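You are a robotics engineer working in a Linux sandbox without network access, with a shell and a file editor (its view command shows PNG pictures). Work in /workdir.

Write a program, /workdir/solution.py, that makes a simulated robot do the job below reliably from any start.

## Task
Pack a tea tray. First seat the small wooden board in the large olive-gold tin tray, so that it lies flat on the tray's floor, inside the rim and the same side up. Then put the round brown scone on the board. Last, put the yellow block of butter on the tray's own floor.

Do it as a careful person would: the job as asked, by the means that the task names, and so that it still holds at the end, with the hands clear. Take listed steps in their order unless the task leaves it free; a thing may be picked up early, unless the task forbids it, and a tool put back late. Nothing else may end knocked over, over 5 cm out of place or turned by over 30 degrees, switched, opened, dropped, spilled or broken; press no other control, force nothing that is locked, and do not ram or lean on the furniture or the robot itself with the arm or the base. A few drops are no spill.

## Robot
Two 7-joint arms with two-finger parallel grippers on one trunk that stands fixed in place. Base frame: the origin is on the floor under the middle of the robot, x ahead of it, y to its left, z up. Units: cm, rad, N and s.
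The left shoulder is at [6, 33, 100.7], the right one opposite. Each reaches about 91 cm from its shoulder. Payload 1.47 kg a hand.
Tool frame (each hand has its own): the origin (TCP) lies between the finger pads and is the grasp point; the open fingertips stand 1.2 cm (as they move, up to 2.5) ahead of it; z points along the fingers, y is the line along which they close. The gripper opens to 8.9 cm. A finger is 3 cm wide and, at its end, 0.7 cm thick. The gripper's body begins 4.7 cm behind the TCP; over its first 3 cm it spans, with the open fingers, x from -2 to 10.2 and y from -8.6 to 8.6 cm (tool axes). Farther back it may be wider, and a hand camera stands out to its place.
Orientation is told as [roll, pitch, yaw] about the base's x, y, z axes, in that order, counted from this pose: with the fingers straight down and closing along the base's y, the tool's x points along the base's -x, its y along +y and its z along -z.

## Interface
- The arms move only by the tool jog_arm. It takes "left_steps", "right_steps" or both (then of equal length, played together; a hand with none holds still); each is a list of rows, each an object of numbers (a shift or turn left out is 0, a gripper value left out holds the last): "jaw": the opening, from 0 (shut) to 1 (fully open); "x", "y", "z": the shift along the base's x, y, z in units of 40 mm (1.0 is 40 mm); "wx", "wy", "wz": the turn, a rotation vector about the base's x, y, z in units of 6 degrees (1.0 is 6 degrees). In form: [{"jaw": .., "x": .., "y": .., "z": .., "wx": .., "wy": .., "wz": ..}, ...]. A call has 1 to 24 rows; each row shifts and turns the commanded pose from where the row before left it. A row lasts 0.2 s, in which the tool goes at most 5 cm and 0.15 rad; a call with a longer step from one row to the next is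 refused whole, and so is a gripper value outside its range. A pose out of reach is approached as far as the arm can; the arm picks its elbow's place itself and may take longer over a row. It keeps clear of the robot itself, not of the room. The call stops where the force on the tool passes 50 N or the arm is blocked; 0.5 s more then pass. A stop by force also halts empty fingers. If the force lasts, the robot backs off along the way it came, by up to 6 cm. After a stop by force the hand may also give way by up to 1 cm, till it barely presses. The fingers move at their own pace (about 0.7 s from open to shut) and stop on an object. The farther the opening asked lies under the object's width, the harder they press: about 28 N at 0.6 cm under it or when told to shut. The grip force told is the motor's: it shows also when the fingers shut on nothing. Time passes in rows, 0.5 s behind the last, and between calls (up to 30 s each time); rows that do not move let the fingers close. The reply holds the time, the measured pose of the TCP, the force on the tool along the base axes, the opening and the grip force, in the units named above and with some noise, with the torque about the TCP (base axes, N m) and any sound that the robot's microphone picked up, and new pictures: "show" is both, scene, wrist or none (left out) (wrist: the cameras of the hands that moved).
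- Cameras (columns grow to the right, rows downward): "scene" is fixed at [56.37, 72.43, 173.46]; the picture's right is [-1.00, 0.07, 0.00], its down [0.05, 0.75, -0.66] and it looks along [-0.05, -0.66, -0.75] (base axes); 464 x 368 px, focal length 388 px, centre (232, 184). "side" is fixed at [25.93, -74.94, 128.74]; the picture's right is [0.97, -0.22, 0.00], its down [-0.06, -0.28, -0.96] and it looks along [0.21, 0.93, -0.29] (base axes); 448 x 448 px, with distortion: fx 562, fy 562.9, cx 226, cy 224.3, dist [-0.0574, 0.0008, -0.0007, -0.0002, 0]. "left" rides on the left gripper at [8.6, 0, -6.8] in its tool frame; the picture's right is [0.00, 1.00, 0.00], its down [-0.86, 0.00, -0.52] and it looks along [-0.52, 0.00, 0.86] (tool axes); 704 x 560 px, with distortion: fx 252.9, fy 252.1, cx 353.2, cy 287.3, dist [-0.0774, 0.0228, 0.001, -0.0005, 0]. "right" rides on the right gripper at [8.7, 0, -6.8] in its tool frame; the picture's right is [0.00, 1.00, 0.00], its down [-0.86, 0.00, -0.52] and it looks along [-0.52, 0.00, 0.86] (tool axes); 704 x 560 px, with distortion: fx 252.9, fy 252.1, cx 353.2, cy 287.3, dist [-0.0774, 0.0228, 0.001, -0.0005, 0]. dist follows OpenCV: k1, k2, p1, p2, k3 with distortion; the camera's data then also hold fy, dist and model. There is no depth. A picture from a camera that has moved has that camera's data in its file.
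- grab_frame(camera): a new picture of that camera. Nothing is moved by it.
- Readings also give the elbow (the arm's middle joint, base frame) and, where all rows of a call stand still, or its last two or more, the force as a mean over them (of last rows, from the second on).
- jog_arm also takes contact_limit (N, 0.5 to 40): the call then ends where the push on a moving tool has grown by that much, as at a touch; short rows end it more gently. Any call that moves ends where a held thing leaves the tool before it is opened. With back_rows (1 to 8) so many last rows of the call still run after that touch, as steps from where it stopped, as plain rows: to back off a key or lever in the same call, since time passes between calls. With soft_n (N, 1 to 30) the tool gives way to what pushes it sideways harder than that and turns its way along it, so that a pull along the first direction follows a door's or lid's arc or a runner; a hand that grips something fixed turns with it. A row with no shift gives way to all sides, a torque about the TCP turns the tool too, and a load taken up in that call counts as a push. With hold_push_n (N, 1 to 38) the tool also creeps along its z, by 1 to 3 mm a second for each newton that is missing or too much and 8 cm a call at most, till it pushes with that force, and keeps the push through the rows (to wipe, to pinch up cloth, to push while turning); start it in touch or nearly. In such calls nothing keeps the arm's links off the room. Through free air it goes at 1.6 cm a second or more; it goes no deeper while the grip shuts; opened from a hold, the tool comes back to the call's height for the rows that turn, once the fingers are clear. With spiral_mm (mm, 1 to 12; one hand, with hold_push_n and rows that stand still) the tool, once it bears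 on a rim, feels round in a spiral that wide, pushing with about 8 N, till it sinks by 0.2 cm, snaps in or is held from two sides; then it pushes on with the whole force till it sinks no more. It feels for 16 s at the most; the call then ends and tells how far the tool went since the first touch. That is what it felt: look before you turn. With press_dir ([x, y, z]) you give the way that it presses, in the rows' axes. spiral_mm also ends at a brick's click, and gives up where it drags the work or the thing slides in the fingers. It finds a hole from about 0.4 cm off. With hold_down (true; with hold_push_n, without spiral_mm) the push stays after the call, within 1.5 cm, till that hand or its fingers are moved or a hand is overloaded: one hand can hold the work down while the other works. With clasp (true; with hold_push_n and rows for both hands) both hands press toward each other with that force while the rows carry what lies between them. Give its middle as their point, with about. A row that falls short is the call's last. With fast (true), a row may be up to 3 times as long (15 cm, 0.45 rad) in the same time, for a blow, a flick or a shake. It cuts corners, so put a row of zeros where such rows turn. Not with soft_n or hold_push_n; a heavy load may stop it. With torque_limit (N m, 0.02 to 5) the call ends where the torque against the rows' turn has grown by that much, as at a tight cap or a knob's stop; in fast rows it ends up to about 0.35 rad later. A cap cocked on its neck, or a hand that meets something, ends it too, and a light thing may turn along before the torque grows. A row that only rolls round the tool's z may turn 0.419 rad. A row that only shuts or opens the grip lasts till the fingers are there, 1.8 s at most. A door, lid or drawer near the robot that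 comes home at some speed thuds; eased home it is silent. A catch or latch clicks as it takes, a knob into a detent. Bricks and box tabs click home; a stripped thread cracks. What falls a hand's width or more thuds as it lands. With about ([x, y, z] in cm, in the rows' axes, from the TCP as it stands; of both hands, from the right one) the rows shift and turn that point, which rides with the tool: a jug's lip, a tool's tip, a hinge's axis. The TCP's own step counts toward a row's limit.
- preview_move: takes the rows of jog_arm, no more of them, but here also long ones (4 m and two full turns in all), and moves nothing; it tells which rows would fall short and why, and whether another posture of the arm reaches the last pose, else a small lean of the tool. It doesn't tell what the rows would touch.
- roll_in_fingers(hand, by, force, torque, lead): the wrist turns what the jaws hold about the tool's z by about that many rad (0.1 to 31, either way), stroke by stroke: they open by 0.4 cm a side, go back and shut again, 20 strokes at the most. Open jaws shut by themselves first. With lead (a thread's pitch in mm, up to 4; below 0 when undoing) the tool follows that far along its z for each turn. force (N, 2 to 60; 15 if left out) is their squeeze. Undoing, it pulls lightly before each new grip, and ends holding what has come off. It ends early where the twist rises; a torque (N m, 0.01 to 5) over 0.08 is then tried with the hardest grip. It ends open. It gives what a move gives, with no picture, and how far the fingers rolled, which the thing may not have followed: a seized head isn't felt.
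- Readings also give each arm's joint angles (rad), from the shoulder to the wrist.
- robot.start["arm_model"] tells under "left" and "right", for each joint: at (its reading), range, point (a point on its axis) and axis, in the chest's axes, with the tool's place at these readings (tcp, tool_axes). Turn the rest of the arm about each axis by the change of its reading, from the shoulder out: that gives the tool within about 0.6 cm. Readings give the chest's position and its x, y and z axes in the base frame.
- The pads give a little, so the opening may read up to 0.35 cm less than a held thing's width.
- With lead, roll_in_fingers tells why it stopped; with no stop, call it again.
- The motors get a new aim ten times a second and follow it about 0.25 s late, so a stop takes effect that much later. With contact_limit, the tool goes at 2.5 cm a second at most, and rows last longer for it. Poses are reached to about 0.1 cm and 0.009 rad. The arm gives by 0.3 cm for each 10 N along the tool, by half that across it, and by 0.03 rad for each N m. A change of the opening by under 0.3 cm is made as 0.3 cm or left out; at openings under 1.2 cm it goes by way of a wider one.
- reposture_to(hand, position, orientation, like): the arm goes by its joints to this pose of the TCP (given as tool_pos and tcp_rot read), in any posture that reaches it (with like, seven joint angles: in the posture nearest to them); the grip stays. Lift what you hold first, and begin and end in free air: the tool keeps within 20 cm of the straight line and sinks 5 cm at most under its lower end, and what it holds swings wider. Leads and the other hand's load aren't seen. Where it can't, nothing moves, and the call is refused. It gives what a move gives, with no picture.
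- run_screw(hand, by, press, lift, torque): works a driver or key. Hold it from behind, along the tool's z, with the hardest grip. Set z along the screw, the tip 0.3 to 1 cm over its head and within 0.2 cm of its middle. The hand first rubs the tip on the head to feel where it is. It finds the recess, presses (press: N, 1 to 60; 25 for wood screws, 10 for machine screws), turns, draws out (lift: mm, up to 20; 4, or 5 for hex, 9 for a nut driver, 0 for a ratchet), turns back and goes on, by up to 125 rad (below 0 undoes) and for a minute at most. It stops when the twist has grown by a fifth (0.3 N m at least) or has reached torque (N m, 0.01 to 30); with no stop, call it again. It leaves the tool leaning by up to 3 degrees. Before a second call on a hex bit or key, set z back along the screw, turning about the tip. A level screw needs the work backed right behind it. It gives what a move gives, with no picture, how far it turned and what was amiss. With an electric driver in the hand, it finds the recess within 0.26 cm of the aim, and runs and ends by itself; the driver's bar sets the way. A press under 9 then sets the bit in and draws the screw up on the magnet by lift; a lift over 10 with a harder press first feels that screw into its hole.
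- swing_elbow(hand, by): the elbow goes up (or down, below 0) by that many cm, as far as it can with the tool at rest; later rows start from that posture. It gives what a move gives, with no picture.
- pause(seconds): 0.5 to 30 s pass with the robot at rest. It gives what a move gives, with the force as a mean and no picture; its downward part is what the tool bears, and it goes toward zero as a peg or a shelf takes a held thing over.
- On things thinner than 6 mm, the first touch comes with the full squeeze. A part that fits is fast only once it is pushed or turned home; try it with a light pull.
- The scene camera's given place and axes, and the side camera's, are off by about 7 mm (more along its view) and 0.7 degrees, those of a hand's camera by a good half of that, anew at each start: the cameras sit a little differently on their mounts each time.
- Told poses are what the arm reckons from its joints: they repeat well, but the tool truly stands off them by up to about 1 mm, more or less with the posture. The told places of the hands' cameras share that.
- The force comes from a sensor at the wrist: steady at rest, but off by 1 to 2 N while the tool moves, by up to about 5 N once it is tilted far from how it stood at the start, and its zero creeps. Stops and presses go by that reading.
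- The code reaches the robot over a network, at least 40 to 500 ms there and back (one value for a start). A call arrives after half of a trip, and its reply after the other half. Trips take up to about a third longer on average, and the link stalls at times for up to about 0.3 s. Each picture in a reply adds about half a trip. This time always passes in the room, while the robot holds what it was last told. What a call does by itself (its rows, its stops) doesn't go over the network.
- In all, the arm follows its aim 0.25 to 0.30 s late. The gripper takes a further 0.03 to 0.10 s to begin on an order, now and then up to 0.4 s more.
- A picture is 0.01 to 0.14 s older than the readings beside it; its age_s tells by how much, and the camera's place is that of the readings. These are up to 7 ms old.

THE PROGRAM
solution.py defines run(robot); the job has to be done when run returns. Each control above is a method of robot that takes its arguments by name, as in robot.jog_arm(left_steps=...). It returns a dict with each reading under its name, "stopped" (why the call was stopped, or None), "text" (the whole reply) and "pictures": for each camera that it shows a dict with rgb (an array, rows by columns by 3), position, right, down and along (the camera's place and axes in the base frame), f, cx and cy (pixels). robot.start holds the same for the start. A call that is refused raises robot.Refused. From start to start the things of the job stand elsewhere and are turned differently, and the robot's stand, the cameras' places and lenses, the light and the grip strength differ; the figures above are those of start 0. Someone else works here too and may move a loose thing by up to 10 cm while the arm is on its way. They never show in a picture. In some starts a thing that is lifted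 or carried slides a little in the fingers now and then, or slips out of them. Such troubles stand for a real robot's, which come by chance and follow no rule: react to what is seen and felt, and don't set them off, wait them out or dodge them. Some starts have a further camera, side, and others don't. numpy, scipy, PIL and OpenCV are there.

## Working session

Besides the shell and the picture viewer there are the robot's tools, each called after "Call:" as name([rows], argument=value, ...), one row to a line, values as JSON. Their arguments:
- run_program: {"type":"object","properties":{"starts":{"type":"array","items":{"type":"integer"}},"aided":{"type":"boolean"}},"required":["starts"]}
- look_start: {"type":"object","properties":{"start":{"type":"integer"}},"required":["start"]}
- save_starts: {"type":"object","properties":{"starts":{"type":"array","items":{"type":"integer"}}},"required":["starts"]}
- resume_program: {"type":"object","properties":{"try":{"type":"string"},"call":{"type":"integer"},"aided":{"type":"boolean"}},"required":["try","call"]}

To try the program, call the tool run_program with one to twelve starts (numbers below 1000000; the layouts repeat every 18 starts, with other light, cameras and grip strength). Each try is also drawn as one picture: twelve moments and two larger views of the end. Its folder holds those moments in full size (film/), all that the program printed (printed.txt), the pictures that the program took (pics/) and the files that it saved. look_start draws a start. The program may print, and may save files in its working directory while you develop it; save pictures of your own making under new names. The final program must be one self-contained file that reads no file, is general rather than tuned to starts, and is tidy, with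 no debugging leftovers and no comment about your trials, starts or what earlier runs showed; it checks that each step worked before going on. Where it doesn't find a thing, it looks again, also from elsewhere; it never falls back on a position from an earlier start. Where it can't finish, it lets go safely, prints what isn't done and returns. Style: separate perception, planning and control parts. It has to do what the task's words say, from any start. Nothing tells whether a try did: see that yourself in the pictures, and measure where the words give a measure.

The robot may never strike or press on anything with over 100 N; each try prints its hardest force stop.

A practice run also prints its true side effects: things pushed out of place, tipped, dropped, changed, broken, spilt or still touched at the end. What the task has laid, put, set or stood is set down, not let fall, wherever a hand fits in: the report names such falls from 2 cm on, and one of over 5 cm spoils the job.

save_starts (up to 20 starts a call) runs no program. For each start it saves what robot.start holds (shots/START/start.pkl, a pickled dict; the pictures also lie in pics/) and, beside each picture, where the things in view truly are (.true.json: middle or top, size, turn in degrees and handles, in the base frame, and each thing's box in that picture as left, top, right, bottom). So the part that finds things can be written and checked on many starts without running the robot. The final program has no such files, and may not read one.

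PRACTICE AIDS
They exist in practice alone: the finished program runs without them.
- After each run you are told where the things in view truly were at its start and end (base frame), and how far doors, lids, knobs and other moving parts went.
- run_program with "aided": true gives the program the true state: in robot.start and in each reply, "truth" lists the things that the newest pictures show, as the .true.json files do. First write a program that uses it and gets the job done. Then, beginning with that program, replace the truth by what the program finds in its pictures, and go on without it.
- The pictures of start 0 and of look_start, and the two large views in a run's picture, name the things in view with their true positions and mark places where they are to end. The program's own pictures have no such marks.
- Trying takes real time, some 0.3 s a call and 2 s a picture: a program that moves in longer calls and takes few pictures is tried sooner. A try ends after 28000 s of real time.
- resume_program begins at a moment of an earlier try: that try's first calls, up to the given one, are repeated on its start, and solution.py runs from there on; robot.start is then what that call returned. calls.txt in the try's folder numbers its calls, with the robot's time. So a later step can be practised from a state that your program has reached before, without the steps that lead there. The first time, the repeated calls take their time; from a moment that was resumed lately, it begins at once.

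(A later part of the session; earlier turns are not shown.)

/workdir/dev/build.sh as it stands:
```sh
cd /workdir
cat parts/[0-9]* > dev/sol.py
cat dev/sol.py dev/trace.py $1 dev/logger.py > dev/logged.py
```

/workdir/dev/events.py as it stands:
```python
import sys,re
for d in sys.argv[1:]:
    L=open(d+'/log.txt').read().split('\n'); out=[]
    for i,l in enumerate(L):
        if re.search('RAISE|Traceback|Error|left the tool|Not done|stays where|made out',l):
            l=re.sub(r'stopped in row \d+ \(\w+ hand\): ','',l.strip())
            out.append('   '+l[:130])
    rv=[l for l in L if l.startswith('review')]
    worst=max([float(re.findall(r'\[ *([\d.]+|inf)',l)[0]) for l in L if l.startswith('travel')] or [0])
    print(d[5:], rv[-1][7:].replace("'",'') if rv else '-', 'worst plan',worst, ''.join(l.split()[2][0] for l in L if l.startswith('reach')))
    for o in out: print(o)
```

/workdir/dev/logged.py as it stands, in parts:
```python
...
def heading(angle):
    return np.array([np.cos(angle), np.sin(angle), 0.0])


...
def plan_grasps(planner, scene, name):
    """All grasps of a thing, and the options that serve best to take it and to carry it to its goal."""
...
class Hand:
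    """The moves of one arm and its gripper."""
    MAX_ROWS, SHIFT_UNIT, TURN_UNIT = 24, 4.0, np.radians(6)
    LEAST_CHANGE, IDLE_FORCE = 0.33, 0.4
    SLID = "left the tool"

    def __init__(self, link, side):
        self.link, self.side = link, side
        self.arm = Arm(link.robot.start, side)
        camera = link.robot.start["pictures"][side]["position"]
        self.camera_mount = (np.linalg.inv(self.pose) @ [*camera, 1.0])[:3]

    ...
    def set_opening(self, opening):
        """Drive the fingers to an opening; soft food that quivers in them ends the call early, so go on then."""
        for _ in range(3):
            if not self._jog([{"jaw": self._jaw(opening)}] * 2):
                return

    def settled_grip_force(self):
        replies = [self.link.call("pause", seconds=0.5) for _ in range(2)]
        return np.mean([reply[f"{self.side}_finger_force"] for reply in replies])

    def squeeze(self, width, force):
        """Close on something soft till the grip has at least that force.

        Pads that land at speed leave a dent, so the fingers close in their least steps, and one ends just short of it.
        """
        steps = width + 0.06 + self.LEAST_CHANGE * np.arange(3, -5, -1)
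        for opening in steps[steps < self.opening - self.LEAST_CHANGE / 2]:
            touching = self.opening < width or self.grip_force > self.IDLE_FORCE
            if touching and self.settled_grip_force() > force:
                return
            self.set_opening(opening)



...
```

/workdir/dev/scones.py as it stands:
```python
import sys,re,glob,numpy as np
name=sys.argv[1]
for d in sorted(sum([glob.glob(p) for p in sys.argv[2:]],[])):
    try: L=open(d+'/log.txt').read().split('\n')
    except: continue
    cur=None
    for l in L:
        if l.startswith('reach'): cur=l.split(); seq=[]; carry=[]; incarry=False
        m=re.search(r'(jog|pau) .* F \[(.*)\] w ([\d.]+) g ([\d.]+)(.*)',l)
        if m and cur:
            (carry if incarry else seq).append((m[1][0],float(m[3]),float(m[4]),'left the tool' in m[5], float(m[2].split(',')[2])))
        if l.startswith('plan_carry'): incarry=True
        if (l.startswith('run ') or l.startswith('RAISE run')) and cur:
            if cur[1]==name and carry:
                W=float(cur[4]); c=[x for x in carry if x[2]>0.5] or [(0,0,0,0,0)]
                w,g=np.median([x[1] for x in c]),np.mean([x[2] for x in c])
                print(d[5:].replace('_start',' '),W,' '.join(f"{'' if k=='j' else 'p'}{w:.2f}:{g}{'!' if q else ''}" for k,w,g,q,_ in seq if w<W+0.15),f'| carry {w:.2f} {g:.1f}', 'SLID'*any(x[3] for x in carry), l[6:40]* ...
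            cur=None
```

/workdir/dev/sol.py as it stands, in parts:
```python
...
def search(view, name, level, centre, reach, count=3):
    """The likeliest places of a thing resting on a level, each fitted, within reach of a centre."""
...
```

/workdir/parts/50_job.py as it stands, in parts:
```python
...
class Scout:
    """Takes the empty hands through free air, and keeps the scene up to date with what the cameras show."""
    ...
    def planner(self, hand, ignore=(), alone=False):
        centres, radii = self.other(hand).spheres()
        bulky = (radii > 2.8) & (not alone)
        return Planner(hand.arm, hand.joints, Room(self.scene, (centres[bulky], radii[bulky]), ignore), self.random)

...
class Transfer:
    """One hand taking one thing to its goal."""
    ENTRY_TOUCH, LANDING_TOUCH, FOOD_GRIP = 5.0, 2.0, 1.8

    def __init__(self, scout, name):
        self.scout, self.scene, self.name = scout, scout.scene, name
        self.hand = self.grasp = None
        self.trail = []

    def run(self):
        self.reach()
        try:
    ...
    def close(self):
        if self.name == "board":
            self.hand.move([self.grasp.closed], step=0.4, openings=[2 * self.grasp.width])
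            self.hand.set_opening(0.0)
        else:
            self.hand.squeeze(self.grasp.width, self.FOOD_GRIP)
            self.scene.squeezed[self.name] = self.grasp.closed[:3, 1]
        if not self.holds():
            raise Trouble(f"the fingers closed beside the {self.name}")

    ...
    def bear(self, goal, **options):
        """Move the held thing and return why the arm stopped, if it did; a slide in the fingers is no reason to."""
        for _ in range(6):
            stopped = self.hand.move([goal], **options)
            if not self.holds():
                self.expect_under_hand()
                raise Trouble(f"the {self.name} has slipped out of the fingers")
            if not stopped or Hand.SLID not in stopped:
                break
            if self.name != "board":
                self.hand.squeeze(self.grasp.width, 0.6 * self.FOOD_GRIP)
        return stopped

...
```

Call:
run_program(starts=[121,114,127,128,129,130,131,132,133,134,135,136])

```text
start 121: the program ran to its end; ended at 223 s after 119 calls; force stops 0; side effects: none; picture: runs/024_start121/film.png
truly, at the start (base frame, cm): narrow pine board middle [58.0, 29.0, 95.9], turned -90.0 degrees; tin tray top [56.0, -2.0, 91.4], turned 0.0 degrees; scone middle [48.3, -33.2, 94.0], turned -104.0 degrees; block of butter middle [69.8, 34.8, 92.3], turned -124.0 degrees; ramekin middle [58.0, 29.0, 93.3], turned -90.0 degrees; tin tray middle [56.0, -2.0, 91.9], turned 0.0 degrees; bag of wraps middle [61.2, -32.9, 101.1]; soya carton middle [79.0, -4.5, 101.4], turned -82.0 degrees
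truly, at the end (base frame, cm): narrow pine board middle [55.8, -8.7, 91.8], turned -85.0 degrees; tin tray top [56.0, -2.0, 91.4], turned 0.0 degrees; scone middle [56.3, -8.3, 94.6], turned -73.0 degrees; block of butter middle [59.9, 5.9, 92.7], turned -150.0 degrees; bag of herbs middle [62.0, -45.6, 100.6]; bag of wraps middle [61.2, -32.9, 101.1]; red egg box middle [61.5, -37.0, 95.4], turned -86.0 degrees; green glass board middle [59.0, -46.5, 91.3], turned -90.0 degrees; ramekin middle [58.0, 29.0, 93.3], turned -90.0 degrees; red apple middle [61.9, -59.1, 95.8], turned 55.0 degrees; bunch of bananas middle [64.7, -66.0, 102.6], turned -74.0 degrees; red apple middle [59.4, -65.6, 95.8], turned 125.0 degrees; clear fruit bowl middle [64.0, -63.5, 97.9], turned -90.0 degrees; orange middle [68.3, -61.2, 95.9]; dinner plate middle [64.0, -63.5, 92.8], turned -90.0 degrees; red apple middle [65.9, -68.1, 95.7], turned -88.0 degrees
truly, parts that move: pan unit drawer slides from 0 (shut) to 370 (open) mm: 0 at the start, 0 to 0 on the way, 0 at the end; corner unit drawer slides from 0 (shut) to 370 (open) mm: 0 at the start, 0 to 0 on the way, 0 at the end

start 114: the program ran to its end; ended at 203 s after 117 calls; force stops 0; side effects: none; picture: runs/024_start114/film.png
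truly, at the start (base frame, cm): narrow pine board middle [58.0, 29.0, 95.9], turned -90.0 degrees; tin tray top [54.2, 1.0, 91.4], turned 97.0 degrees; scone middle [48.7, -29.9, 94.0], turned -19.0 degrees; block of butter middle [71.4, 25.1, 92.3], turned -89.0 degrees; tin tray middle [54.2, 1.0, 91.9], turned 97.0 degrees; ramekin middle [58.0, 29.0, 93.3], turned -90.0 degrees; bag of wraps middle [61.2, -32.9, 101.1]; red egg box middle [61.5, -37.0, 95.4], turned -86.0 degrees
truly, at the end (base frame, cm): narrow pine board middle [54.4, -3.3, 91.8], turned -75.0 degrees; tin tray top [54.2, 1.0, 91.4], turned 97.0 degrees; scone middle [54.7, -3.3, 94.6], turned 12.0 degrees; block of butter middle [45.6, 6.2, 92.7], turned -172.0 degrees; bag of herbs middle [62.0, -45.6, 100.6]; bag of wraps middle [61.2, -32.9, 101.1]; red egg box middle [61.5, -37.0, 95.4], turned -86.0 degrees; green glass board middle [59.0, -46.5, 91.3], turned -90.0 degrees; ramekin middle [58.0, 29.0, 93.3], turned -90.0 degrees; red apple middle [61.8, -59.0, 95.8], turned 55.0 degrees; bunch of bananas middle [64.7, -66.0, 102.6], turned -74.0 degrees; red apple middle [59.4, -65.6, 95.8], turned 125.0 degrees; clear fruit bowl middle [64.0, -63.5, 97.9], turned -90.0 degrees; orange middle [68.3, -61.2, 95.9]; dinner plate middle [64.0, -63.5, 92.8], turned -90.0 degrees
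truly, parts that move: pan unit drawer slides from 0 (shut) to 370 (open) mm: 0 at the start, 0 to 0 on the way, 0 at the end; corner unit drawer slides from 0 (shut) to 370 (open) mm: 0 at the start, 0 to 0 on the way, 0 at the end

start 127: the program ran to its end; ended at 204 s after 120 calls; force stops 0; side effects: none; picture: runs/024_start127/film.png
truly, at the start (base frame, cm): narrow pine board middle [58.0, 29.0, 95.9], turned -90.0 degrees; tin tray top [56.0, -2.0, 91.4], turned 0.0 degrees; scone middle [48.0, -26.5, 94.0], turned 170.0 degrees; block of butter middle [72.9, 24.8, 92.3], turned 17.0 degrees; tin tray middle [56.0, -2.0, 91.9], turned 0.0 degrees; bag of wraps middle [61.3, -32.9, 101.1]; red egg box middle [61.5, -37.0, 95.4], turned -86.0 degrees; pan unit drawer middle [59.5, -11.2, 77.2], slid to 0.0 (shut 0.0, open 37.0); soya carton middle [79.0, -4.5, 101.4], turned -82.0 degrees; bag of herbs middle [62.0, -45.6, 100.6]; soya carton middle [80.0, -12.5, 101.4], turned -85.0 degrees
truly, at the end (base frame, cm): narrow pine board middle [55.5, -9.4, 91.8], turned -87.0 degrees; tin tray top [56.0, -2.0, 91.4], turned 0.0 degrees; scone middle [56.1, -9.1, 94.6], turned -162.0 degrees; block of butter middle [59.9, 4.2, 92.7], turned 0.0 degrees; bag of wraps middle [61.3, -32.9, 101.1]; bag of herbs middle [62.0, -45.6, 100.6]; ramekin middle [58.0, 29.0, 93.3], turned -90.0 degrees; red egg box middle [61.5, -37.0, 95.4], turned -86.0 degrees; green glass board middle [59.0, -46.5, 91.3], turned -90.0 degrees; red apple middle [61.9, -59.1, 95.8], turned 55.0 degrees; red apple middle [59.4, -65.6, 95.8], turned 125.0 degrees; bunch of bananas middle [64.7, -66.0, 102.6], turned -74.0 degrees; clear fruit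 bowl middle [64.0, -63.5, 97.9], turned -90.0 degrees; dinner plate middle [64.0, -63.5, 92.8], turned -90.0 degrees; orange middle [68.3, -61.2, 95.9]
truly, parts that move: pan unit drawer slides from 0 (shut) to 370 (open) mm: 0 at the start, 0 to 0 on the way, 0 at the end; corner unit drawer slides from 0 (shut) to 370 (open) mm: 0 at the start, 0 to 0 on the way, 0 at the end

start 128: the program ran to its end; ended at 193 s after 107 calls; force stops 0; side effects: none; picture: runs/024_start128/film.png
truly, at the start (base frame, cm): narrow pine board middle [58.0, 24.0, 95.9], turned -90.0 degrees; tin tray top [56.0, -7.0, 91.4], turned 0.0 degrees; scone middle [47.9, -35.5, 94.0], turned -90.0 degrees; block of butter middle [69.3, 20.5, 92.3], turned -43.0 degrees; tin tray middle [56.0, -7.0, 91.9], turned 0.0 degrees; bag of wraps middle [61.2, -37.9, 101.1]
truly, at the end (base frame, cm): narrow pine board middle [56.4, -13.8, 91.8], turned -85.0 degrees; tin tray top [56.0, -7.0, 91.4], turned 0.0 degrees; scone middle [56.3, -13.7, 94.6], turned -61.0 degrees; block of butter middle [61.1, 0.9, 92.7], turned -59.0 degrees; bag of wraps middle [61.2, -37.9, 101.1]; ramekin middle [58.0, 24.0, 93.3], turned -90.0 degrees; bag of herbs middle [62.0, -50.6, 100.6]; red egg box middle [61.5, -42.0, 95.4], turned -86.0 degrees; green glass board middle [59.0, -51.5, 91.3], turned -90.0 degrees; red apple middle [61.9, -64.1, 95.8], turned 55.0 degrees; bunch of bananas middle [64.7, -71.0, 102.6], turned -74.0 degrees; red apple middle [59.4, -70.6, 95.8], turned 125.0 degrees; clear fruit bowl middle [64.0, -68.5, 97.9], turned -90.0 degrees; ramekin middle [85.0, 26.0, 134.1], turned -90.0 degrees; orange middle [68.3, -66.2, 95.9];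 dinner plate middle [64.0, -68.5, 92.8], turned -90.0 degrees
truly, parts that move: pan unit drawer slides from 0 (shut) to 370 (open) mm: 0 at the start, 0 to 0 on the way, 0 at the end

start 129: the program ran to its end; ended at 202 s after 106 calls; force stops 0; side effects: none; picture: runs/024_start129/film.png
truly, at the start (base frame, cm): narrow pine board middle [58.0, 24.0, 95.9], turned -90.0 degrees; tin tray top [56.0, -4.5, 91.4], turned 3.0 degrees; scone middle [47.8, -30.1, 94.0], turned -96.0 degrees; block of butter middle [73.0, 23.5, 92.3], turned -153.0 degrees; ramekin middle [58.0, 24.0, 93.3], turned -90.0 degrees; tin tray middle [56.0, -4.5, 91.9], turned 3.0 degrees; bag of wraps middle [61.2, -37.9, 101.1]
truly, at the end (base frame, cm): narrow pine board middle [56.2, -11.8, 91.8], turned -84.0 degrees; tin tray top [56.0, -4.5, 91.4], turned 3.0 degrees; scone middle [56.4, -11.7, 94.6], turned -85.0 degrees; block of butter middle [60.0, 1.9, 92.7], turned -177.0 degrees; bag of wraps middle [61.2, -37.9, 101.1]; bag of herbs middle [62.0, -50.6, 100.6]; ramekin middle [58.0, 24.0, 93.3], turned -90.0 degrees; red egg box middle [61.5, -42.0, 95.4], turned -86.0 degrees; green glass board middle [59.0, -51.5, 91.3], turned -90.0 degrees; red apple middle [61.9, -64.1, 95.8], turned 55.0 degrees; red apple middle [59.4, -70.6, 95.8], turned 125.0 degrees; bunch of bananas middle [64.7, -71.1, 102.6], turned -74.0 degrees; clear fruit bowl middle [64.0, -68.5, 97.9], turned -90.0 degrees; orange middle [68.2, -66.3, 95.9]; dinner plate middle [64.0, -68.5, 92.8], turned -90.0 degrees; ramekin middle [85.0, 26.0, 134.1], turned -90.0 degrees
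truly, parts that move: pan unit drawer slides from 0 (shut) to 370 (open) mm: 0 at the start, 0 to 0 on the way, 0 at the end; corner unit drawer slides from 0 (shut) to 370 (open) mm: 0 at the start, 0 to 0 on the way, 0 at the end

start 130: the program ran to its end; ended at 183 s after 103 calls; force stops 0; side effects: none; picture: runs/024_start130/film.png
truly, at the start (base frame, cm): narrow pine board middle [63.0, 34.0, 95.9], turned -90.0 degrees; tin tray top [61.0, 3.0, 91.4], turned 0.0 degrees; scone middle [52.9, -35.1, 94.0], turned 94.0 degrees; block of butter middle [81.7, 36.3, 92.3], turned 111.0 degrees; ramekin middle [63.0, 34.0, 93.3], turned -90.0 degrees; tin tray middle [61.0, 3.0, 91.9], turned 0.0 degrees; bag of wraps middle [66.2, -27.9, 101.1]
truly, at the end (base frame, cm): narrow pine board middle [60.5, -3.9, 91.8], turned -84.0 degrees; tin tray top [61.0, 3.0, 91.4], turned 0.0 degrees; scone middle [60.6, -3.5, 94.6], turned 125.0 degrees; block of butter middle [65.2, 10.6, 92.7], turned 90.0 degrees; bag of wraps middle [66.2, -27.9, 101.1]; bag of herbs middle [67.0, -40.6, 100.6]; red egg box middle [66.5, -32.0, 95.4], turned -86.0 degrees; ramekin middle [63.0, 34.0, 93.3], turned -90.0 degrees; green glass board middle [64.0, -41.5, 91.3], turned -90.0 degrees; clear fruit bowl middle [69.0, -58.5, 97.9], turned -90.0 degrees; dinner plate middle [69.0, -58.5, 92.8], turned -90.0 degrees; tin tray middle [61.0, 3.0, 91.9], turned 0.0 degrees
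truly, parts that move: pan unit drawer slides from 0 (shut) to 370 (open) mm: 0 at the start, 0 to 0 on the way, 0 at the end; corner unit drawer slides from 0 (shut) to 370 (open) mm: 0 at the start, 0 to 0 on the way, 0 at the end

start 131: the program ran to its end; ended at 185 s after 104 calls; force stops 0; side effects: none; picture: runs/024_start131/film.png
truly, at the start (base frame, cm): narrow pine board middle [63.0, 24.0, 95.9], turned -90.0 degrees; tin tray top [61.0, -7.0, 91.4], turned 0.0 degrees; scone middle [53.0, -32.9, 94.0], turned 99.0 degrees; block of butter middle [87.2, 15.5, 92.3], turned 2.0 degrees; tin tray middle [61.0, -7.0, 91.9], turned 0.0 degrees; ramekin middle [63.0, 24.0, 93.3], turned -90.0 degrees; bag of wraps middle [66.3, -37.9, 101.1]
truly, at the end (base frame, cm): narrow pine board middle [60.6, -14.9, 91.8], turned -85.0 degrees; tin tray top [61.0, -7.0, 91.4], turned 0.0 degrees; scone middle [60.4, -15.2, 94.6], turned 114.0 degrees; block of butter middle [61.5, -0.7, 92.7], turned -29.0 degrees; bag of wraps middle [66.3, -37.9, 101.1]; bag of herbs middle [67.0, -50.6, 100.6]; ramekin middle [63.0, 24.0, 93.3], turned -90.0 degrees; red egg box middle [66.5, -42.0, 95.4], turned -86.0 degrees; green glass board middle [64.0, -51.5, 91.3], turned -90.0 degrees; red apple middle [66.9, -64.0, 95.8], turned 55.0 degrees; red apple middle [64.4, -70.6, 95.8], turned 125.0 degrees; bunch of bananas middle [69.7, -71.0, 102.6], turned -74.0 degrees; clear fruit bowl middle [69.0, -68.5, 97.9], turned -90.0 degrees; orange middle [73.3, -66.2, 95.9]; dinner plate middle [69.0, -68.5, 92.8], turned -90.0 degrees
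truly, parts that move: pan unit drawer slides from 0 (shut) to 370 (open) mm: 0 at the start, 0 to 0 on the way, 0 at the end; corner unit drawer slides from 0 (shut) to 370 (open) mm: 0 at the start, 0 to 0 on the way, 0 at the end

start 132: the program ran to its end; ended at 183 s after 106 calls; force stops 0; side effects: none; picture: runs/024_start132/film.png
truly, at the start (base frame, cm): narrow pine board middle [58.0, 29.0, 95.9], turned -90.0 degrees; tin tray top [54.2, 1.0, 91.4], turned 97.0 degrees; scone middle [48.7, -29.9, 94.0], turned -19.0 degrees; block of butter middle [71.4, 25.1, 92.3], turned -89.0 degrees; tin tray middle [54.2, 1.0, 91.9], turned 97.0 degrees; ramekin middle [58.0, 29.0, 93.3], turned -90.0 degrees; bag of wraps middle [61.2, -32.9, 101.1]; red egg box middle [61.5, -37.0, 95.4], turned -86.0 degrees; soya carton middle [79.0, -4.5, 101.4], turned -82.0 degrees; pan unit drawer middle [59.5, -11.2, 77.2], slid to 0.0 (shut 0.0, open 37.0); soya carton middle [80.0, -12.5, 101.4], turned -85.0 degrees
truly, at the end (base frame, cm): narrow pine board middle [53.9, -3.6, 91.8], turned -78.0 degrees; tin tray top [54.2, 1.0, 91.4], turned 97.0 degrees; scone middle [54.5, -3.9, 94.6], turned 11.0 degrees; block of butter middle [47.7, 6.5, 92.7], turned -174.0 degrees; bag of herbs middle [62.0, -45.6, 100.6]; bag of wraps middle [61.2, -32.9, 101.1]; red egg box middle [61.5, -37.0, 95.4], turned -86.0 degrees; green glass board middle [59.0, -46.5, 91.3], turned -90.0 degrees; ramekin middle [58.0, 29.0, 93.3], turned -90.0 degrees; clear fruit bowl middle [64.0, -63.5, 97.9], turned -90.0 degrees; dinner plate middle [64.0, -63.5, 92.8], turned -90.0 degrees
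truly, parts that move: pan unit drawer slides from 0 (shut) to 370 (open) mm: 0 at the start, 0 to 0 on the way, 0 at the end

start 133: the program ran to its end; ended at 191 s after 106 calls; force stops 0; side effects: none; picture: runs/024_start133/film.png
truly, at the start (base frame, cm): narrow pine board middle [58.0, 29.0, 95.9], turned -90.0 degrees; tin tray top [54.4, 2.9, 91.4], turned -96.0 degrees; scone middle [48.0, -42.0, 94.0], turned -3.0 degrees; block of butter middle [65.4, 41.3, 92.3], turned 178.0 degrees; tin tray middle [54.4, 2.9, 91.9], turned -96.0 degrees; bag of wraps middle [61.2, -32.9, 101.1]; ramekin middle [58.0, 29.0, 93.3], turned -90.0 degrees; red egg box middle [61.5, -37.0, 95.4], turned -86.0 degrees; soya carton middle [79.0, -4.5, 101.4], turned -82.0 degrees
truly, at the end (base frame, cm): narrow pine board middle [52.2, -1.0, 91.8], turned -90.0 degrees; tin tray top [54.4, 2.9, 91.4], turned -96.0 degrees; scone middle [52.7, -0.4, 94.6], turned 56.0 degrees; block of butter middle [60.8, 10.0, 92.7], turned 174.0 degrees; bag of herbs middle [62.0, -45.6, 100.6]; bag of wraps middle [61.2, -32.9, 101.1]; red egg box middle [61.5, -37.0, 95.4], turned -86.0 degrees; green glass board middle [59.0, -46.5, 91.3], turned -90.0 degrees; red apple middle [61.9, -59.1, 95.8], turned 55.0 degrees; ramekin middle [58.0, 29.0, 93.3], turned -90.0 degrees; bunch of bananas middle [64.7, -66.0, 102.6], turned -74.0 degrees; red apple middle [59.4, -65.6, 95.8], turned 125.0 degrees; clear fruit bowl middle [64.0, -63.5, 97.9], turned -90.0 degrees; orange middle [68.3, -61.2, 95.9]; dinner plate middle [64.0, -63.5, 92.8], turned -90.0 degrees; red apple middle [65.9, -68.1, 95.7], turned -88.0 degrees
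truly, parts that move: corner unit drawer slides from 0 (shut) to 370 (open) mm: 0 at the start, 0 to 0 on the way, 0 at the end; pan unit drawer slides from 0 (shut) to 370 (open) mm: 0 at the start, 0 to 0 on the way, 0 at the end

start 134: the program ran to its end; ended at 175 s after 104 calls; force stops 0; side effects: none; picture: runs/024_start134/film.png
truly, at the start (base frame, cm): narrow pine board middle [63.0, 39.0, 95.9], turned -90.0 degrees; tin tray top [61.0, 8.0, 91.4], turned 0.0 degrees; scone middle [53.1, -19.3, 94.0], turned -81.0 degrees; block of butter middle [72.4, 32.3, 92.3], turned 66.0 degrees; bag of wraps middle [66.3, -22.9, 101.1]
truly, at the end (base frame, cm): narrow pine board middle [60.9, 0.9, 91.8], turned -84.0 degrees; tin tray top [61.0, 8.0, 91.4], turned 0.0 degrees; scone middle [61.6, 0.8, 94.6], turned -81.0 degrees; block of butter middle [63.0, 15.9, 92.7], turned 60.0 degrees; bag of wraps middle [66.3, -22.9, 101.1]; bag of herbs middle [67.0, -35.6, 100.6]; red egg box middle [66.5, -27.0, 95.4], turned -86.0 degrees; ramekin middle [63.0, 39.0, 93.3], turned -90.0 degrees; green glass board middle [64.0, -36.5, 91.3], turned -90.0 degrees; red apple middle [66.9, -49.0, 95.8], turned 55.0 degrees; red apple middle [64.4, -55.6, 95.8], turned 125.0 degrees; bunch of bananas middle [69.7, -56.0, 102.6], turned -74.0 degrees; clear fruit bowl middle [69.0, -53.5, 97.9], turned -90.0 degrees; orange middle [73.3, -51.2, 95.9]; dinner plate middle [69.0, -53.5, 92.8], turned -90.0 degrees; red apple middle [70.9, -58.1, 95.7], turned -88.0 degrees
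truly, parts that move: pan unit drawer slides from 0 (shut) to 370 (open) mm: 0 at the start, 0 to 0 on the way, 0 at the end; corner unit drawer slides from 0 (shut) to 370 (open) mm: 0 at the start, 0 to 0 on the way, 0 at the end

start 135: the program ran to its end; ended at 189 s after 106 calls; force stops 0; side effects: none; picture: runs/024_start135/film.png
truly, at the start (base frame, cm): narrow pine board middle [68.0, 29.0, 95.9], turned -90.0 degrees; tin tray top [66.0, -2.0, 91.4], turned 0.0 degrees; scone middle [58.6, -40.4, 94.0], turned -22.0 degrees; block of butter middle [79.5, 28.0, 92.3], turned 129.0 degrees; tin tray middle [66.0, -2.0, 91.9], turned 0.0 degrees; bag of wraps middle [71.2, -32.9, 101.1]
truly, at the end (base frame, cm): narrow pine board middle [66.0, -8.7, 91.8], turned -85.0 degrees; tin tray top [66.0, -2.0, 91.4], turned 0.0 degrees; scone middle [66.3, -8.8, 94.6], turned -11.0 degrees; block of butter middle [68.2, 6.5, 92.7], turned 90.0 degrees; ramekin middle [68.0, 29.0, 93.3], turned -90.0 degrees; bag of herbs middle [72.0, -45.6, 100.6]; bag of wraps middle [71.2, -32.9, 101.1]; red egg box middle [71.5, -37.0, 95.4], turned -86.0 degrees; green glass board middle [69.0, -46.5, 91.3], turned -90.0 degrees; red apple middle [71.9, -59.1, 95.8], turned 55.0 degrees; red apple middle [69.4, -65.6, 95.8], turned 125.0 degrees; bunch of bananas middle [74.7, -66.0, 102.6], turned -74.0 degrees; clear fruit bowl middle [74.0, -63.5, 97.9], turned -90.0 degrees; dinner plate middle [74.0, -63.5, 92.8], turned -90.0 degrees; orange middle [78.3, -61.3, 95.9]
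truly, parts that move: pan unit drawer slides from 0 (shut) to 370 (open) mm: 0 at the start, 0 to 0 on the way, 0 at the end; corner unit drawer slides from 0 (shut) to 370 (open) mm: 0 at the start, 0 to 0 on the way, 0 at the end

start 136: the program ran to its end; ended at 270 s after 145 calls; force stops 0; side effects: none; picture: runs/024_start136/film.png
truly, at the start (base frame, cm): narrow pine board middle [58.0, 29.0, 95.9], turned -90.0 degrees; tin tray top [56.0, -2.0, 91.4], turned 0.0 degrees; scone middle [48.5, -34.4, 94.0], turned 64.0 degrees; block of butter middle [81.6, 18.6, 92.3], turned 138.0 degrees; tin tray middle [56.0, -2.0, 91.9], turned 0.0 degrees; bag of wraps middle [61.3, -32.9, 101.1]; ramekin middle [58.0, 29.0, 93.3], turned -90.0 degrees; red egg box middle [61.5, -37.0, 95.4], turned -86.0 degrees; soya carton middle [79.0, -4.5, 101.4], turned -82.0 degrees
truly, at the end (base frame, cm): narrow pine board middle [55.9, -8.9, 91.8], turned -86.0 degrees; tin tray top [56.0, -2.0, 91.4], turned 0.0 degrees; scone middle [56.1, -8.2, 94.6], turned 95.0 degrees; block of butter middle [52.2, 6.1, 92.7], turned 90.0 degrees; bag of herbs middle [62.0, -45.6, 100.6]; bag of wraps middle [61.3, -32.9, 101.1]; red egg box middle [61.5, -37.0, 95.4], turned -86.0 degrees; ramekin middle [58.0, 29.0, 93.3], turned -90.0 degrees; green glass board middle [59.0, -46.5, 91.3], turned -90.0 degrees; red apple middle [61.9, -59.0, 95.8], turned 55.0 degrees; bunch of bananas middle [64.7, -66.0, 102.6], turned -74.0 degrees; red apple middle [59.4, -65.6, 95.7], turned 125.0 degrees; clear fruit bowl middle [64.0, -63.5, 97.9], turned -90.0 degrees; orange middle [68.3, -61.2, 95.9]; dinner plate middle [64.0, -63.5, 92.8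], turned -90.0 degrees; ramekin middle [85.0, 31.0, 134.1], turned -90.0 degrees
truly, parts that move: corner unit drawer slides from 0 (shut) to 370 (open) mm: 0 at the start, 0 to 0 on the way, 0 at the end; pan unit drawer slides from 0 (shut) to 370 (open) mm: 0 at the start, 0 to 0 on the way, 0 at the end
```

```bash
cd /workdir && python3 dev/events.py runs/024_* | grep -v 'left the tool'; python3 dev/scones.py scone 'runs/024_*';  python3 dev/scones.py butter 'runs/024_*'; awk '/run scone ok/{f=1} f' runs/024_start136/log.txt | grep -vE ' rep |^locate (tray|board|scone)' | sed 's/; the commanded pose is now the measured one//' | cut -c1-150
```

```text
024_start114 (board, 3.1, 0.95) (scone, 2.1, 0.59) (butter, 3.2, 0.91) worst plan 11.4 llll
   RAISE run the butter has been moved
024_start121 (board, 4.2, 0.99) (scone, 2.4, 0.9) (butter, 4.6, 0.86) worst plan 4.6 lrll
   RAISE run the butter has been moved
024_start127 (board, 3.8, 0.99) (scone, 2.2, 0.82) (butter, 5.3, 1.0) worst plan 3.5 lrll
   RAISE run the butter has been moved
024_start128 (board, 4.1, 0.99) (scone, 2.5, 0.82) (butter, 3.9, 0.96) worst plan 4.1 lrl
024_start129 (board, 3.8, 0.99) (scone, 2.3, 0.9) (butter, 5.1, 0.96) worst plan 4.5 lrl
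024_start130 (board, 3.8, 0.99) (scone, 2.3, 0.94) (butter, 4.4, 0.95) worst plan 20.5 lrl
024_start131 (board, 3.0, 0.98) (scone, 2.1, 0.91) (butter, 4.7, 0.99) worst plan 7.6 lrl
024_start132 (board, 3.5, 0.98) (scone, 1.8, 0.96) (butter, 3.2, 0.98) worst plan 9.2 lrl
024_start133 (board, 3.9, 0.98) (scone, 2.3, 0.98) (butter, 3.0, 0.81) worst plan 5.0 lrl
024_start134 (board, 3.5, 0.99) (scone, 1.9, 0.94) (butter, 3.8, 1.0) worst plan 4.5 lrl
024_start135 (board, 4.3, 0.98) (scone, 2.1, 0.71) (butter, 3.9, 0.97) worst plan 4.9 lrl
024_start136 (board, 4.0, 0.99) (scone, 2.0, 0.92) (butter, 4.4, 0.97) worst plan 24.5 lrll
   RAISE run the butter has slipped out of the fingers
024 114 6.8 6.88:0.1 6.64:1.4! 6.56:0.6 p6.56:1.4 p6.56:1.4 6.24:1.8 p6.24:1.8 p6.24:1.4 5.92:3.0 p5.92:3.3 p5.92:3.1 | carry 5.92 2.6  
024 121 6.8 6.88:0.0 6.51:0.3 p6.51:0.9 p6.51:0.3 6.16:1.8 p6.16:1.2 p6.16:1.0 6.49:10.8! 5.89:2.2 p5.89:1.9 p5.89:2.5 | carry 5.89 1.6  
024 127 6.8 6.89:0.3 6.53:0.5 p6.53:0.6 p6.53:0.7 6.15:1.6 p6.15:1.2 p6.15:2.1 5.97:2.5 p5.97:1.4 p5.97:2.2 5.59:4.0 | carry 5.59 2.4 SLID 
024 128 6.8 6.86:0.1 6.53:0.9 p6.53:0.5 p6.53:0.9 6.20:1.7 p6.20:1.9 p6.20:1.6 5.87:1.9 p5.91:2.5 p5.91:2.7 | carry 5.87 1.9  
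024 129 6.8 6.89:0.1 6.52:0.9 p6.52:0.8 p6.52:0.3 6.19:1.5 p6.19:1.8 p6.19:1.5 5.91:3.3 p5.91:3.9 p5.91:3.5 | carry 5.88 2.4 SLID 
024 130 6.8 6.89:0.0 6.51:1.0 p6.51:1.4 p6.55:1.2 6.24:2.2 p6.24:1.8 p6.24:2.0 | carry 6.24 1.6  
024 131 6.8 6.88:0.0 6.53:0.8 p6.53:0.8 p6.53:0.6 6.19:2.0 p6.19:1.6 p6.19:1.5 5.92:3.0 p5.92:3.1 p5.92:3.2 | carry 5.92 2.6  
024 132 6.8 6.88:0.1 6.53:0.7 p6.53:0.7 p6.53:1.1 6.27:1.6 p6.27:0.5 p6.27:1.6 5.95:2.2 p5.95:2.9 p5.95:2.5 | carry 5.95 2.1  
024 133 6.8 6.87:0.1 6.52:0.8 p6.52:0.3 p6.52:1.1 6.36:4.5! 6.24:1.9 p6.24:1.5 p6.24:2.0 6.08:5.7! 6.16:8.6! 6.03:5.8! p6.03:4.9 p5.96:2.6 | carry 5.92 2.7  
024 134 6.8 6.88:0.1 6.51:0.6 p6.51:0.2 p6.51:0.2 6.22:2.0 p6.22:1.4 p6.22:1.3 6.10:5.4! 5.96:2.9 p5.96:2.4 p5.96:2.2 | carry 5.96 2.3  
024 135 6.8 6.88:0.0 6.53:0.7 p6.53:0.0 p6.53:0.4 6.21:1.3 p6.21:1.1 p6.21:1.1 5.92:2.9 p5.92:2.9 p5.92:3.5 | carry 5.89 2.5  
024 136 6.8 6.88:0.1 6.57:1.2 p6.57:1.6 p6.57:0.9 6.24:2.1 p6.24:2.4 p6.24:2.1 | carry 5.88 1.9 SLID 
024 114 8.0 8.08:0.6 p8.08:0.1 p8.08:0.1 7.80:2.2 p7.80:2.2 p7.80:2.3 | carry 7.76 1.9  
024 121 5.0 5.08:0.1 4.81:3.6 p4.81:3.5 p4.81:3.8 | carry 4.81 3.4 SLID 
024 127 5.0 5.08:0.0 4.88:3.1 p4.88:3.1 p4.88:3.2 | carry 4.85 2.9  
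024 128 5.0 5.05:0.5 p5.05:0.1 p5.05:0.1 4.85:2.6 p4.85:2.8 p4.85:2.2 | carry 4.85 2.3 SLID 
024 129 5.0 5.07:0.1 4.79:3.5 p4.79:3.1 p4.79:3.8 | carry 4.79 3.5  
024 130 8.0 8.08:0.6 p8.08:0.3 p8.08:0.3 7.83:1.9 p7.83:2.7 p7.83:2.8 | carry 7.79 2.0 SLID 
024 131 5.0 5.08:0.1 4.84:4.0 p4.84:4.2 p4.84:4.2 | carry 4.84 3.7  
024 132 8.0 8.08:0.1 7.81:2.1 p7.81:2.1 p7.81:2.0 | carry 7.76 1.8  
024 133 5.0 5.08:0.1 4.84:4.0 p4.84:3.4 p4.84:4.0 | carry 4.84 3.7  
024 134 5.0 5.07:0.0 4.81:3.3 p4.81:3.5 p4.81:3.4 | carry 4.81 3.3  
024 135 5.0 5.09:0.1 4.80:3.4 p4.80:3.7 p4.80:3.4 | carry 4.80 3.2  
024 136 5.0 5.12:0.8! 5.12:1.3 p5.12:2.0 p5.12:2.0 | carry 0.00 0.0  run the butter has slipped out of 
024 136 8.0 8.09:1.0 p8.09:0.7 p8.09:1.1 7.88:4.3! 7.88:3.7 p7.88:3.6 p7.88:3.1 | carry 7.80 2.9  
run scone ok
travel right [0.3 0.3 0.4 0.4] 1
   75 grab_frame right
review ('board', 4.0, 0.99) ('scone', 1.8, 0.99)
travel right [0.5 0.6 0.6 0.7] 1
travel left [1.4 1.4 1.4 1.4] 0
   81 grab_frame left
locate butter butter [81.4 19.3 92.4] yaw 138 score 0.92
plan_grasps butter left [24.5 24.5 24.7 24.7]
   82 jog l t 160.2 [68.61, 24.06, 105.95] F [0.2, 0.2, -0.4] w 7.16 g 0.1 
travel left [24.5 24.5 24.7 24.7] 0
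   87 jog l t 170.9 [78.26, 21.21, 100.37] F [-0.3, -0.3, -0.4] w 7.16 g 0.2 
reach butter left 5.1 5.0 [ 0.65 -0.43 -0.63] [ 0.39 -0.53  0.75]
   88 grab_frame left
recheck butter [81.3 19.1 92.4] yaw 138 score 0.90 [-0.01 -0.13  0.  ]
   89 jog l t 173.7 [79.64, 20.31, 97.42] F [-0.3, -0.2, -0.3] w 7.16 g 0.1 
   90 grab_frame left
recheck butter [81.3 19.1 92.4] yaw 138 score 0.89 [ 0.05 -0.11  0.  ]
   91 jog l t 176.3 [80.87, 19.49, 94.8] F [0.0, -0.1, -0.2] w 7.2 g 0.1 
   92 grab_frame left
recheck butter [81.3 19.  92.4] yaw 138 score 0.69 [ 0.06 -0.14  0.  ]
   93 jog l t 179.0 [80.86, 19.49, 94.8] F [-0.2, -0.2, 0.0] w 6.08 g 0.1 
   94 jog l t 180.2 [80.86, 19.49, 94.8] F [0.0, -0.1, -0.2] w 5.68 g 0.0 
   95 jog l t 181.4 [80.86, 19.49, 94.8] F [-0.1, -0.2, -0.2] w 5.4 g 0.6 
   96 pau l t 182.7 [80.86, 19.49, 94.8] F [0.0, -0.3, -0.3] w 5.4 g 0.4 
   97 pau l t 183.9 [80.86, 19.49, 94.8] F [-0.1, -0.1, -0.2] w 5.4 g 0.1 
   98 jog l t 185.6 [80.88, 19.45, 94.83] F [0.3, -0.1, 0.1] w 5.12 g 0.8 stopped in row 2 (left hand): the held thing left the tool
   99 jog l t 186.9 [80.88, 19.45, 94.83] F [0.1, -0.3, -0.1] w 5.12 g 1.3 
   100 pau l t 188.2 [80.88, 19.45, 94.83] F [-0.1, -0.4, 0.0] w 5.12 g 2.0 
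   101 pau l t 189.4 [80.88, 19.45, 94.83] F [0.0, -0.5, 0.0] w 5.12 g 2.0 
plan_carry [80.9 19.4 97.8] [71.5 13.1 97.8] [62.2  6.7 97.8] [62.2  6.7 95.2]
   102 jog l t 191.7 [80.84, 19.46, 97.87] F [-0.4, -0.1, -0.1] w 5.04 g 0.0 
   103 pau l t 193.0 [80.83, 19.47, 97.84] F [-0.2, -0.2, -0.2] w 5.04 g 0.0 
   104 pau l t 194.3 [80.83, 19.47, 97.84] F [0.0, -0.2, -0.1] w 5.04 g 0.1 
   105 pau l t 195.6 [80.83, 19.47, 97.84] F [-0.2, -0.1, -0.3] w 5.04 g 0.0 
   106 pau l t 196.9 [80.83, 19.47, 97.84] F [-0.1, -0.2, -0.2] w 5.04 g 0.1 
   107 jog l t 198.4 [80.83, 19.46, 97.84] F [-0.3, 0.1, -0.4] w 7.16 g 0.0 
   108 jog l t 199.9 [80.82, 19.38, 103.77] F [0.0, -0.4, -0.1] w 7.16 g 0.1 
RAISE run the butter has slipped out of the fingers
Trouble with putting the butter on the tray's floor: the butter has slipped out of the fingers.
travel left [1.4 1.4 1.4 1.4] 0
   113 grab_frame left
locate butter butter [81.8 19.7 92.4] yaw 138 score 0.92
plan_grasps butter left [21.1 21.9 22.7 24.6]
   114 jog l t 216.2 [69.0, 24.39, 106.98] F [-0.2, -0.4, 0.0] w 8.84 g 0.1 
travel left [21.1 21.9 22.7 24.6] 0
   118 jog l t 224.4 [79.06, 17.35, 100.15] F [-0.5, -0.3, -0.1] w 8.84 g 0.0 
reach butter left 5.1 8.0 [ 0.6   0.49 -0.63] [0.33 0.57 0.75]
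   119 grab_frame left
recheck butter [81.8 18.8 92.4] yaw 138 score 0.87 [-0.08 -0.83  0.  ]
   120 jog l t 227.2 [80.68, 18.1, 97.16] F [-0.4, -0.7, -0.2] w 8.84 g 0.1 
   121 grab_frame left
recheck butter [81.8 18.8 92.4] yaw 138 score 0.85 [-0.39 -0.51  0.  ]
   122 jog l t 229.8 [81.85, 18.93, 94.6] F [-0.4, -0.6, 0.0] w 8.84 g 0.1 
   123 grab_frame left
recheck butter [81.9 18.8 92.4] yaw 138 score 0.79 [-0.4  -0.45  0.  ]
   124 jog l t 231.9 [81.83, 18.94, 94.63] F [-0.4, -0.4, 0.1] w 8.36 g 0.3 
   125 jog l t 233.1 [81.83, 18.93, 94.64] F [-0.4, -0.7, 0.3] w 8.09 g 1.0 
   126 pau l t 234.4 [81.83, 18.93, 94.64] F [-0.5, -0.7, 0.1] w 8.09 g 0.7 
   127 pau l t 235.6 [81.83, 18.93, 94.64] F [-0.2, -0.7, 0.3] w 8.09 g 1.1 
   128 jog l t 237.9 [81.79, 18.87, 94.56] F [-0.7, -0.6, 0.0] w 7.88 g 4.3 stopped in row 2 (left hand): the held thing left the tool
   129 jog l t 239.1 [81.79, 18.87, 94.57] F [-0.3, -0.6, 0.1] w 7.88 g 3.7 
   130 pau l t 240.3 [81.79, 18.87, 94.57] F [-0.5, -0.8, 0.1] w 7.88 g 3.6 
   131 pau l t 241.6 [81.79, 18.87, 94.57] F [-0.5, -0.8, -0.1] w 7.88 g 3.1 
plan_carry [81.8 18.9 97.6] [66.8 12.5 97.6] [51.8  6.2 97.6] [51.8  6.2 95. ]
   132 jog l t 244.3 [81.79, 18.94, 97.57] F [-0.3, -0.5, -1.2] w 7.88 g 3.4 
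   133 jog l t 246.9 [66.72, 12.58, 97.63] F [-0.4, -0.2, -0.8] w 7.88 g 3.7 
   134 jog l t 249.7 [51.8, 6.13, 97.6] F [-0.3, -0.3, -1.4] w 7.8 g 2.8 
   135 grab_frame right
   136 jog l t 251.4 [51.83, 6.15, 96.43] F [-0.1, -0.2, -1.3] w 7.8 g 2.5 
   137 jog l t 253.7 [51.72, 6.1, 95.69] F [-0.5, -0.4, -1.4] w 7.8 g 2.2 stopped in row 8 (left hand): touch
   138 jog l t 255.1 [51.74, 6.09, 95.71] F [-0.5, -0.5, -0.4] w 8.88 g 0.1 
   139 jog l t 256.9 [48.62, 6.14, 102.21] F [-0.2, -0.2, -0.7] w 8.88 g 0.1 
run butter ok
travel left [0.4 0.4 0.4 0.4] 0
   142 grab_frame left
locate butter butter [52.1  6.5 92.8] yaw 91 score 0.97
review ('board', 4.0, 0.99) ('scone', 2.0, 0.92) ('butter', 4.4, 0.97)
travel left [0.7 0.7 0.7 0.8] 0
The tray is packed.
cpu 41.369102161
```

```bash
cd /workdir && cat > dev/land.py <<'EOF'
import sys,re,glob,numpy as np
for d in sys.argv[1:]:
    L=open(d+'/log.txt').read().split('\n'); cur=None; out=[]
    for l in L:
        if l.startswith('reach'): cur=l.split(); rows=[]; goal=None
        if l.startswith('plan_carry'): goal=float(re.findall(r'([\d.]+) *\]',l)[-1]); rows=[]
        m=re.search(r'(jog|pau) . t [\d.]+ \[(.*?)\] F \[(.*?)\] w ([\d.]+) g ([\d.]+)(.*)',l)
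        if m and cur: rows.append((float(m[2].split(',')[2]),float(m[3].split(',')[2]),float(m[4]),float(m[5]),m[6],m[1]))
        if l.startswith('run ') and cur:
            if cur[1]=='board': r=rows[-3]; out.append(f"board {r[0]-goal:+.2f} F{r[1]:+.1f}{'T' if 'touch' in r[4] else ' '}")
            else:
                r=rows[-3]; out.append(f"{cur[1]} {r[0]-goal:+.2f} F{r[1]-rows[-2][1]:+.1f}{'T' if 'touch' in r[4] else ' '} lean{float(cur[3])%7:.1f}")
            if any('left the tool' in x[4] for x in rows[:-2]): out.append('\n      ['+' '.join(f"z{x[0]:.1f} {x[2]}:{x[3]}{'!'*('left' in x[4])}|" for x in rows[:-2] if x[5]=='jog')+']\n      ')
            cur=None
    print(d[-3:],' | '.join(out))
EOF
python3 dev/land.py runs/024_* runs/015_*
```

```text
114 board -0.05 F-0.5T | scone +0.00 F+0.1T lean0.7 | butter -0.65 F-0.8  lean0.7
121 board -0.08 F-0.6T | scone +0.14 F+0.1T lean0.2 | butter +0.61 F+0.2T lean1.1 | 
      [z97.1 4.81:4.0| z97.0 4.81:3.3!| z97.1 4.81:3.2| z97.2 4.81:2.8| z95.9 4.81:3.5| z95.1 4.81:3.7!|]
      
127 board +0.32 F+2.4T | scone +0.04 F+0.4T lean0.2 | 
      [z95.3 5.59:3.5!| z97.7 5.59:2.4| z97.7 5.59:2.4| z97.7 5.59:1.8| z96.6 5.59:2.1| z95.1 5.59:2.2|]
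       | butter +0.06 F+0.1T lean0.4
128 board -0.04 F-0.1T | scone +0.18 F-0.2T lean0.2 | butter +0.37 F+0.1T lean0.7 | 
      [z97.2 4.85:2.8!| z97.2 4.85:2.1| z97.2 4.85:2.1| z97.2 4.85:2.2| z96.0 4.85:2.3| z95.0 4.85:2.1!|]
      
129 board +0.32 F+0.1T | scone +0.23 F-1.0T lean0.2 | 
      [z97.6 5.91:2.2| z97.7 5.88:2.5!| z97.8 5.88:2.7| z97.7 5.88:2.7| z96.5 5.88:2.3| z95.3 5.88:2.1|]
       | butter +0.04 F+0.3T lean0.7
130 board -0.14 F-0.2T | scone -0.07 F-0.4T lean0.2 | butter +0.55 F-0.4T lean1.1 | 
      [z96.6 7.79:2.1| z96.8 7.79:2.3| z96.7 7.79:2.2!| z96.7 7.79:2.2| z95.6 7.79:2.2| z94.7 7.79:1.3!|]
      
131 board +0.29 F-0.6T | scone -0.04 F+0.2T lean0.2 | butter +0.28 F+0.4T lean1.1
132 board +0.22 F+1.1T | scone +0.05 F+0.0T lean0.2 | butter -0.39 F-0.9  lean0.4
133 board -0.04 F-0.1T | scone +0.09 F+0.0T lean0.2 | butter -0.34 F-1.0  lean0.4
134 board -0.11 F+0.9T | scone +0.06 F+0.9T lean0.2 | butter +0.13 F+0.4T lean1.1
135 board -0.03 F-1.6T | scone +0.28 F+0.0T lean0.2 | butter +0.31 F+0.2T lean0.7
136 board +0.40 F+0.0T | scone +0.64 F-0.7T lean0.2 | 
      [z96.3 6.2:0.1!| z96.2 5.88:2.4| z97.7 5.88:2.4| z97.7 5.88:2.6| z97.8 5.88:2.4| z96.5 5.88:2.0| z95.7 5.88:2.9|]
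       | butter +0.69 F-1.0T lean5.1
115 board -0.08 F-1.8T | scone -0.16 F-0.1T lean0.2 | butter -0.46 F-1.1  lean1.1
116 board -0.19 F-0.5T | scone +0.19 F+0.2T lean0.2 | butter +0.05 F+0.0T lean1.1
117 board +1.15 F-0.3T | scone +0.03 F+0.1T lean0.2 | butter +0.13 F-1.1T lean1.4
118 board +0.09 F+0.6T | scone +0.08 F+0.4T lean0.2 | butter -0.32 F-0.9  lean5.1
119 board +0.02 F-0.9T | scone -0.02 F-0.4T lean0.2 | butter +0.05 F-0.8T lean0.4
120 board -0.30 F+0.8T | scone -0.02 F-0.8T lean0.2 | butter +0.05 F-0.1T lean1.1
121 board +0.43 F-0.6T | scone +0.00 F+0.4T lean0.2 | butter +0.01 F+0.3T lean0.7
122 board -0.17 F+0.6T | scone +0.29 F-0.1T lean0.2 | butter +0.06 F+0.2T lean1.1
123 board -0.01 F+0.6T | scone +0.13 F+0.5T lean0.2 | butter +0.02 F+0.3T lean0.7
124 board +0.76 F-0.4T | scone -0.01 F+0.0T lean0.2 | butter +0.21 F-0.8T lean1.7
125 board -0.11 F+0.0T | scone +0.63 F-0.1T lean0.2 | butter +0.86 F-1.1T lean0.4
126 board -0.23 F-0.2T | scone +0.02 F+0.3T lean0.2 | butter +0.06 F-0.2T lean0.7
```

```bash
cd /workdir && python3 - <<'EOF'
def sub(path, old, new):
    s=open(path).read(); assert s.count(old)==1,(path,old[:50],s.count(old)); open(path,'w').write(s.replace(old,new))
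C='parts/40_control.py'
s=open(C).read(); i=s.index('    def squeeze(self, width, force):')
open(C,'w').write(s[:i]+'''    def squeeze(self, width, depth, force):
        """Close on something soft by at least that depth and to at least that force, or till a dent is near.

        Pads that land at speed leave a dent, so the fingers close in their least steps, and one ends just short of it.
        """
        steps = width + 0.06 + self.LEAST_CHANGE * np.arange(3, -6, -1)
        for opening in steps[steps < self.opening - self.LEAST_CHANGE / 2]:
            if opening + self.LEAST_CHANGE < width - depth:
                if self.settled_grip_force() > force:
                    return
            elif self.grip_force > self.FIRM_FORCE and self.settled_grip_force() > self.FIRM_FORCE:
                return
            self.set_opening(opening)

''')
sub(C,'LEAST_CHANGE, IDLE_FORCE = 0.33, 0.4','LEAST_CHANGE, IDLE_FORCE, FIRM_FORCE = 0.33, 0.4, 4.5')
J='parts/50_job.py'
sub(J,'''    ENTRY_TOUCH, LANDING_TOUCH, FOOD_GRIP = 5.0, 2.0, 1.8
''','''    ENTRY_TOUCH, LANDING_TOUCH, FOOD_GRIP = 5.0, 2.0, 1.6
    SQUEEZE_DEPTHS = {"scone": 0.9, "butter": 0.25}
''')
sub(J,'self.hand.squeeze(self.grasp.width, self.FOOD_GRIP)','self.hand.squeeze(self.grasp.width, self.SQUEEZE_DEPTHS[self.name], self.FOOD_GRIP)')
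sub(J,'self.hand.squeeze(self.grasp.width, 0.6 * self.FOOD_GRIP)','self.hand.squeeze(self.grasp.width, 0.0, 0.7 * self.FOOD_GRIP)')
EOF
cat > dev/x_views.py <<'EOF'

_insp = Scout.inspect
def _inspect(self, name, side=None):
    r = _insp(self, name, side)
    if name == 'butter':
        for k in range(4):
            plan_grasps(self.planner(self.hands[0], [name], alone=True), self.scene, name)
            r = _insp(self, name, heading(np.pi / 2 * (k + 1)))
    return r
Scout.inspect = _inspect
EOF
sh dev/build.sh dev/x_views.py; cp dev/logged.py solution.py; python3 -c "import ast;ast.parse(open('solution.py').read())"
```

```text
(no output)
```

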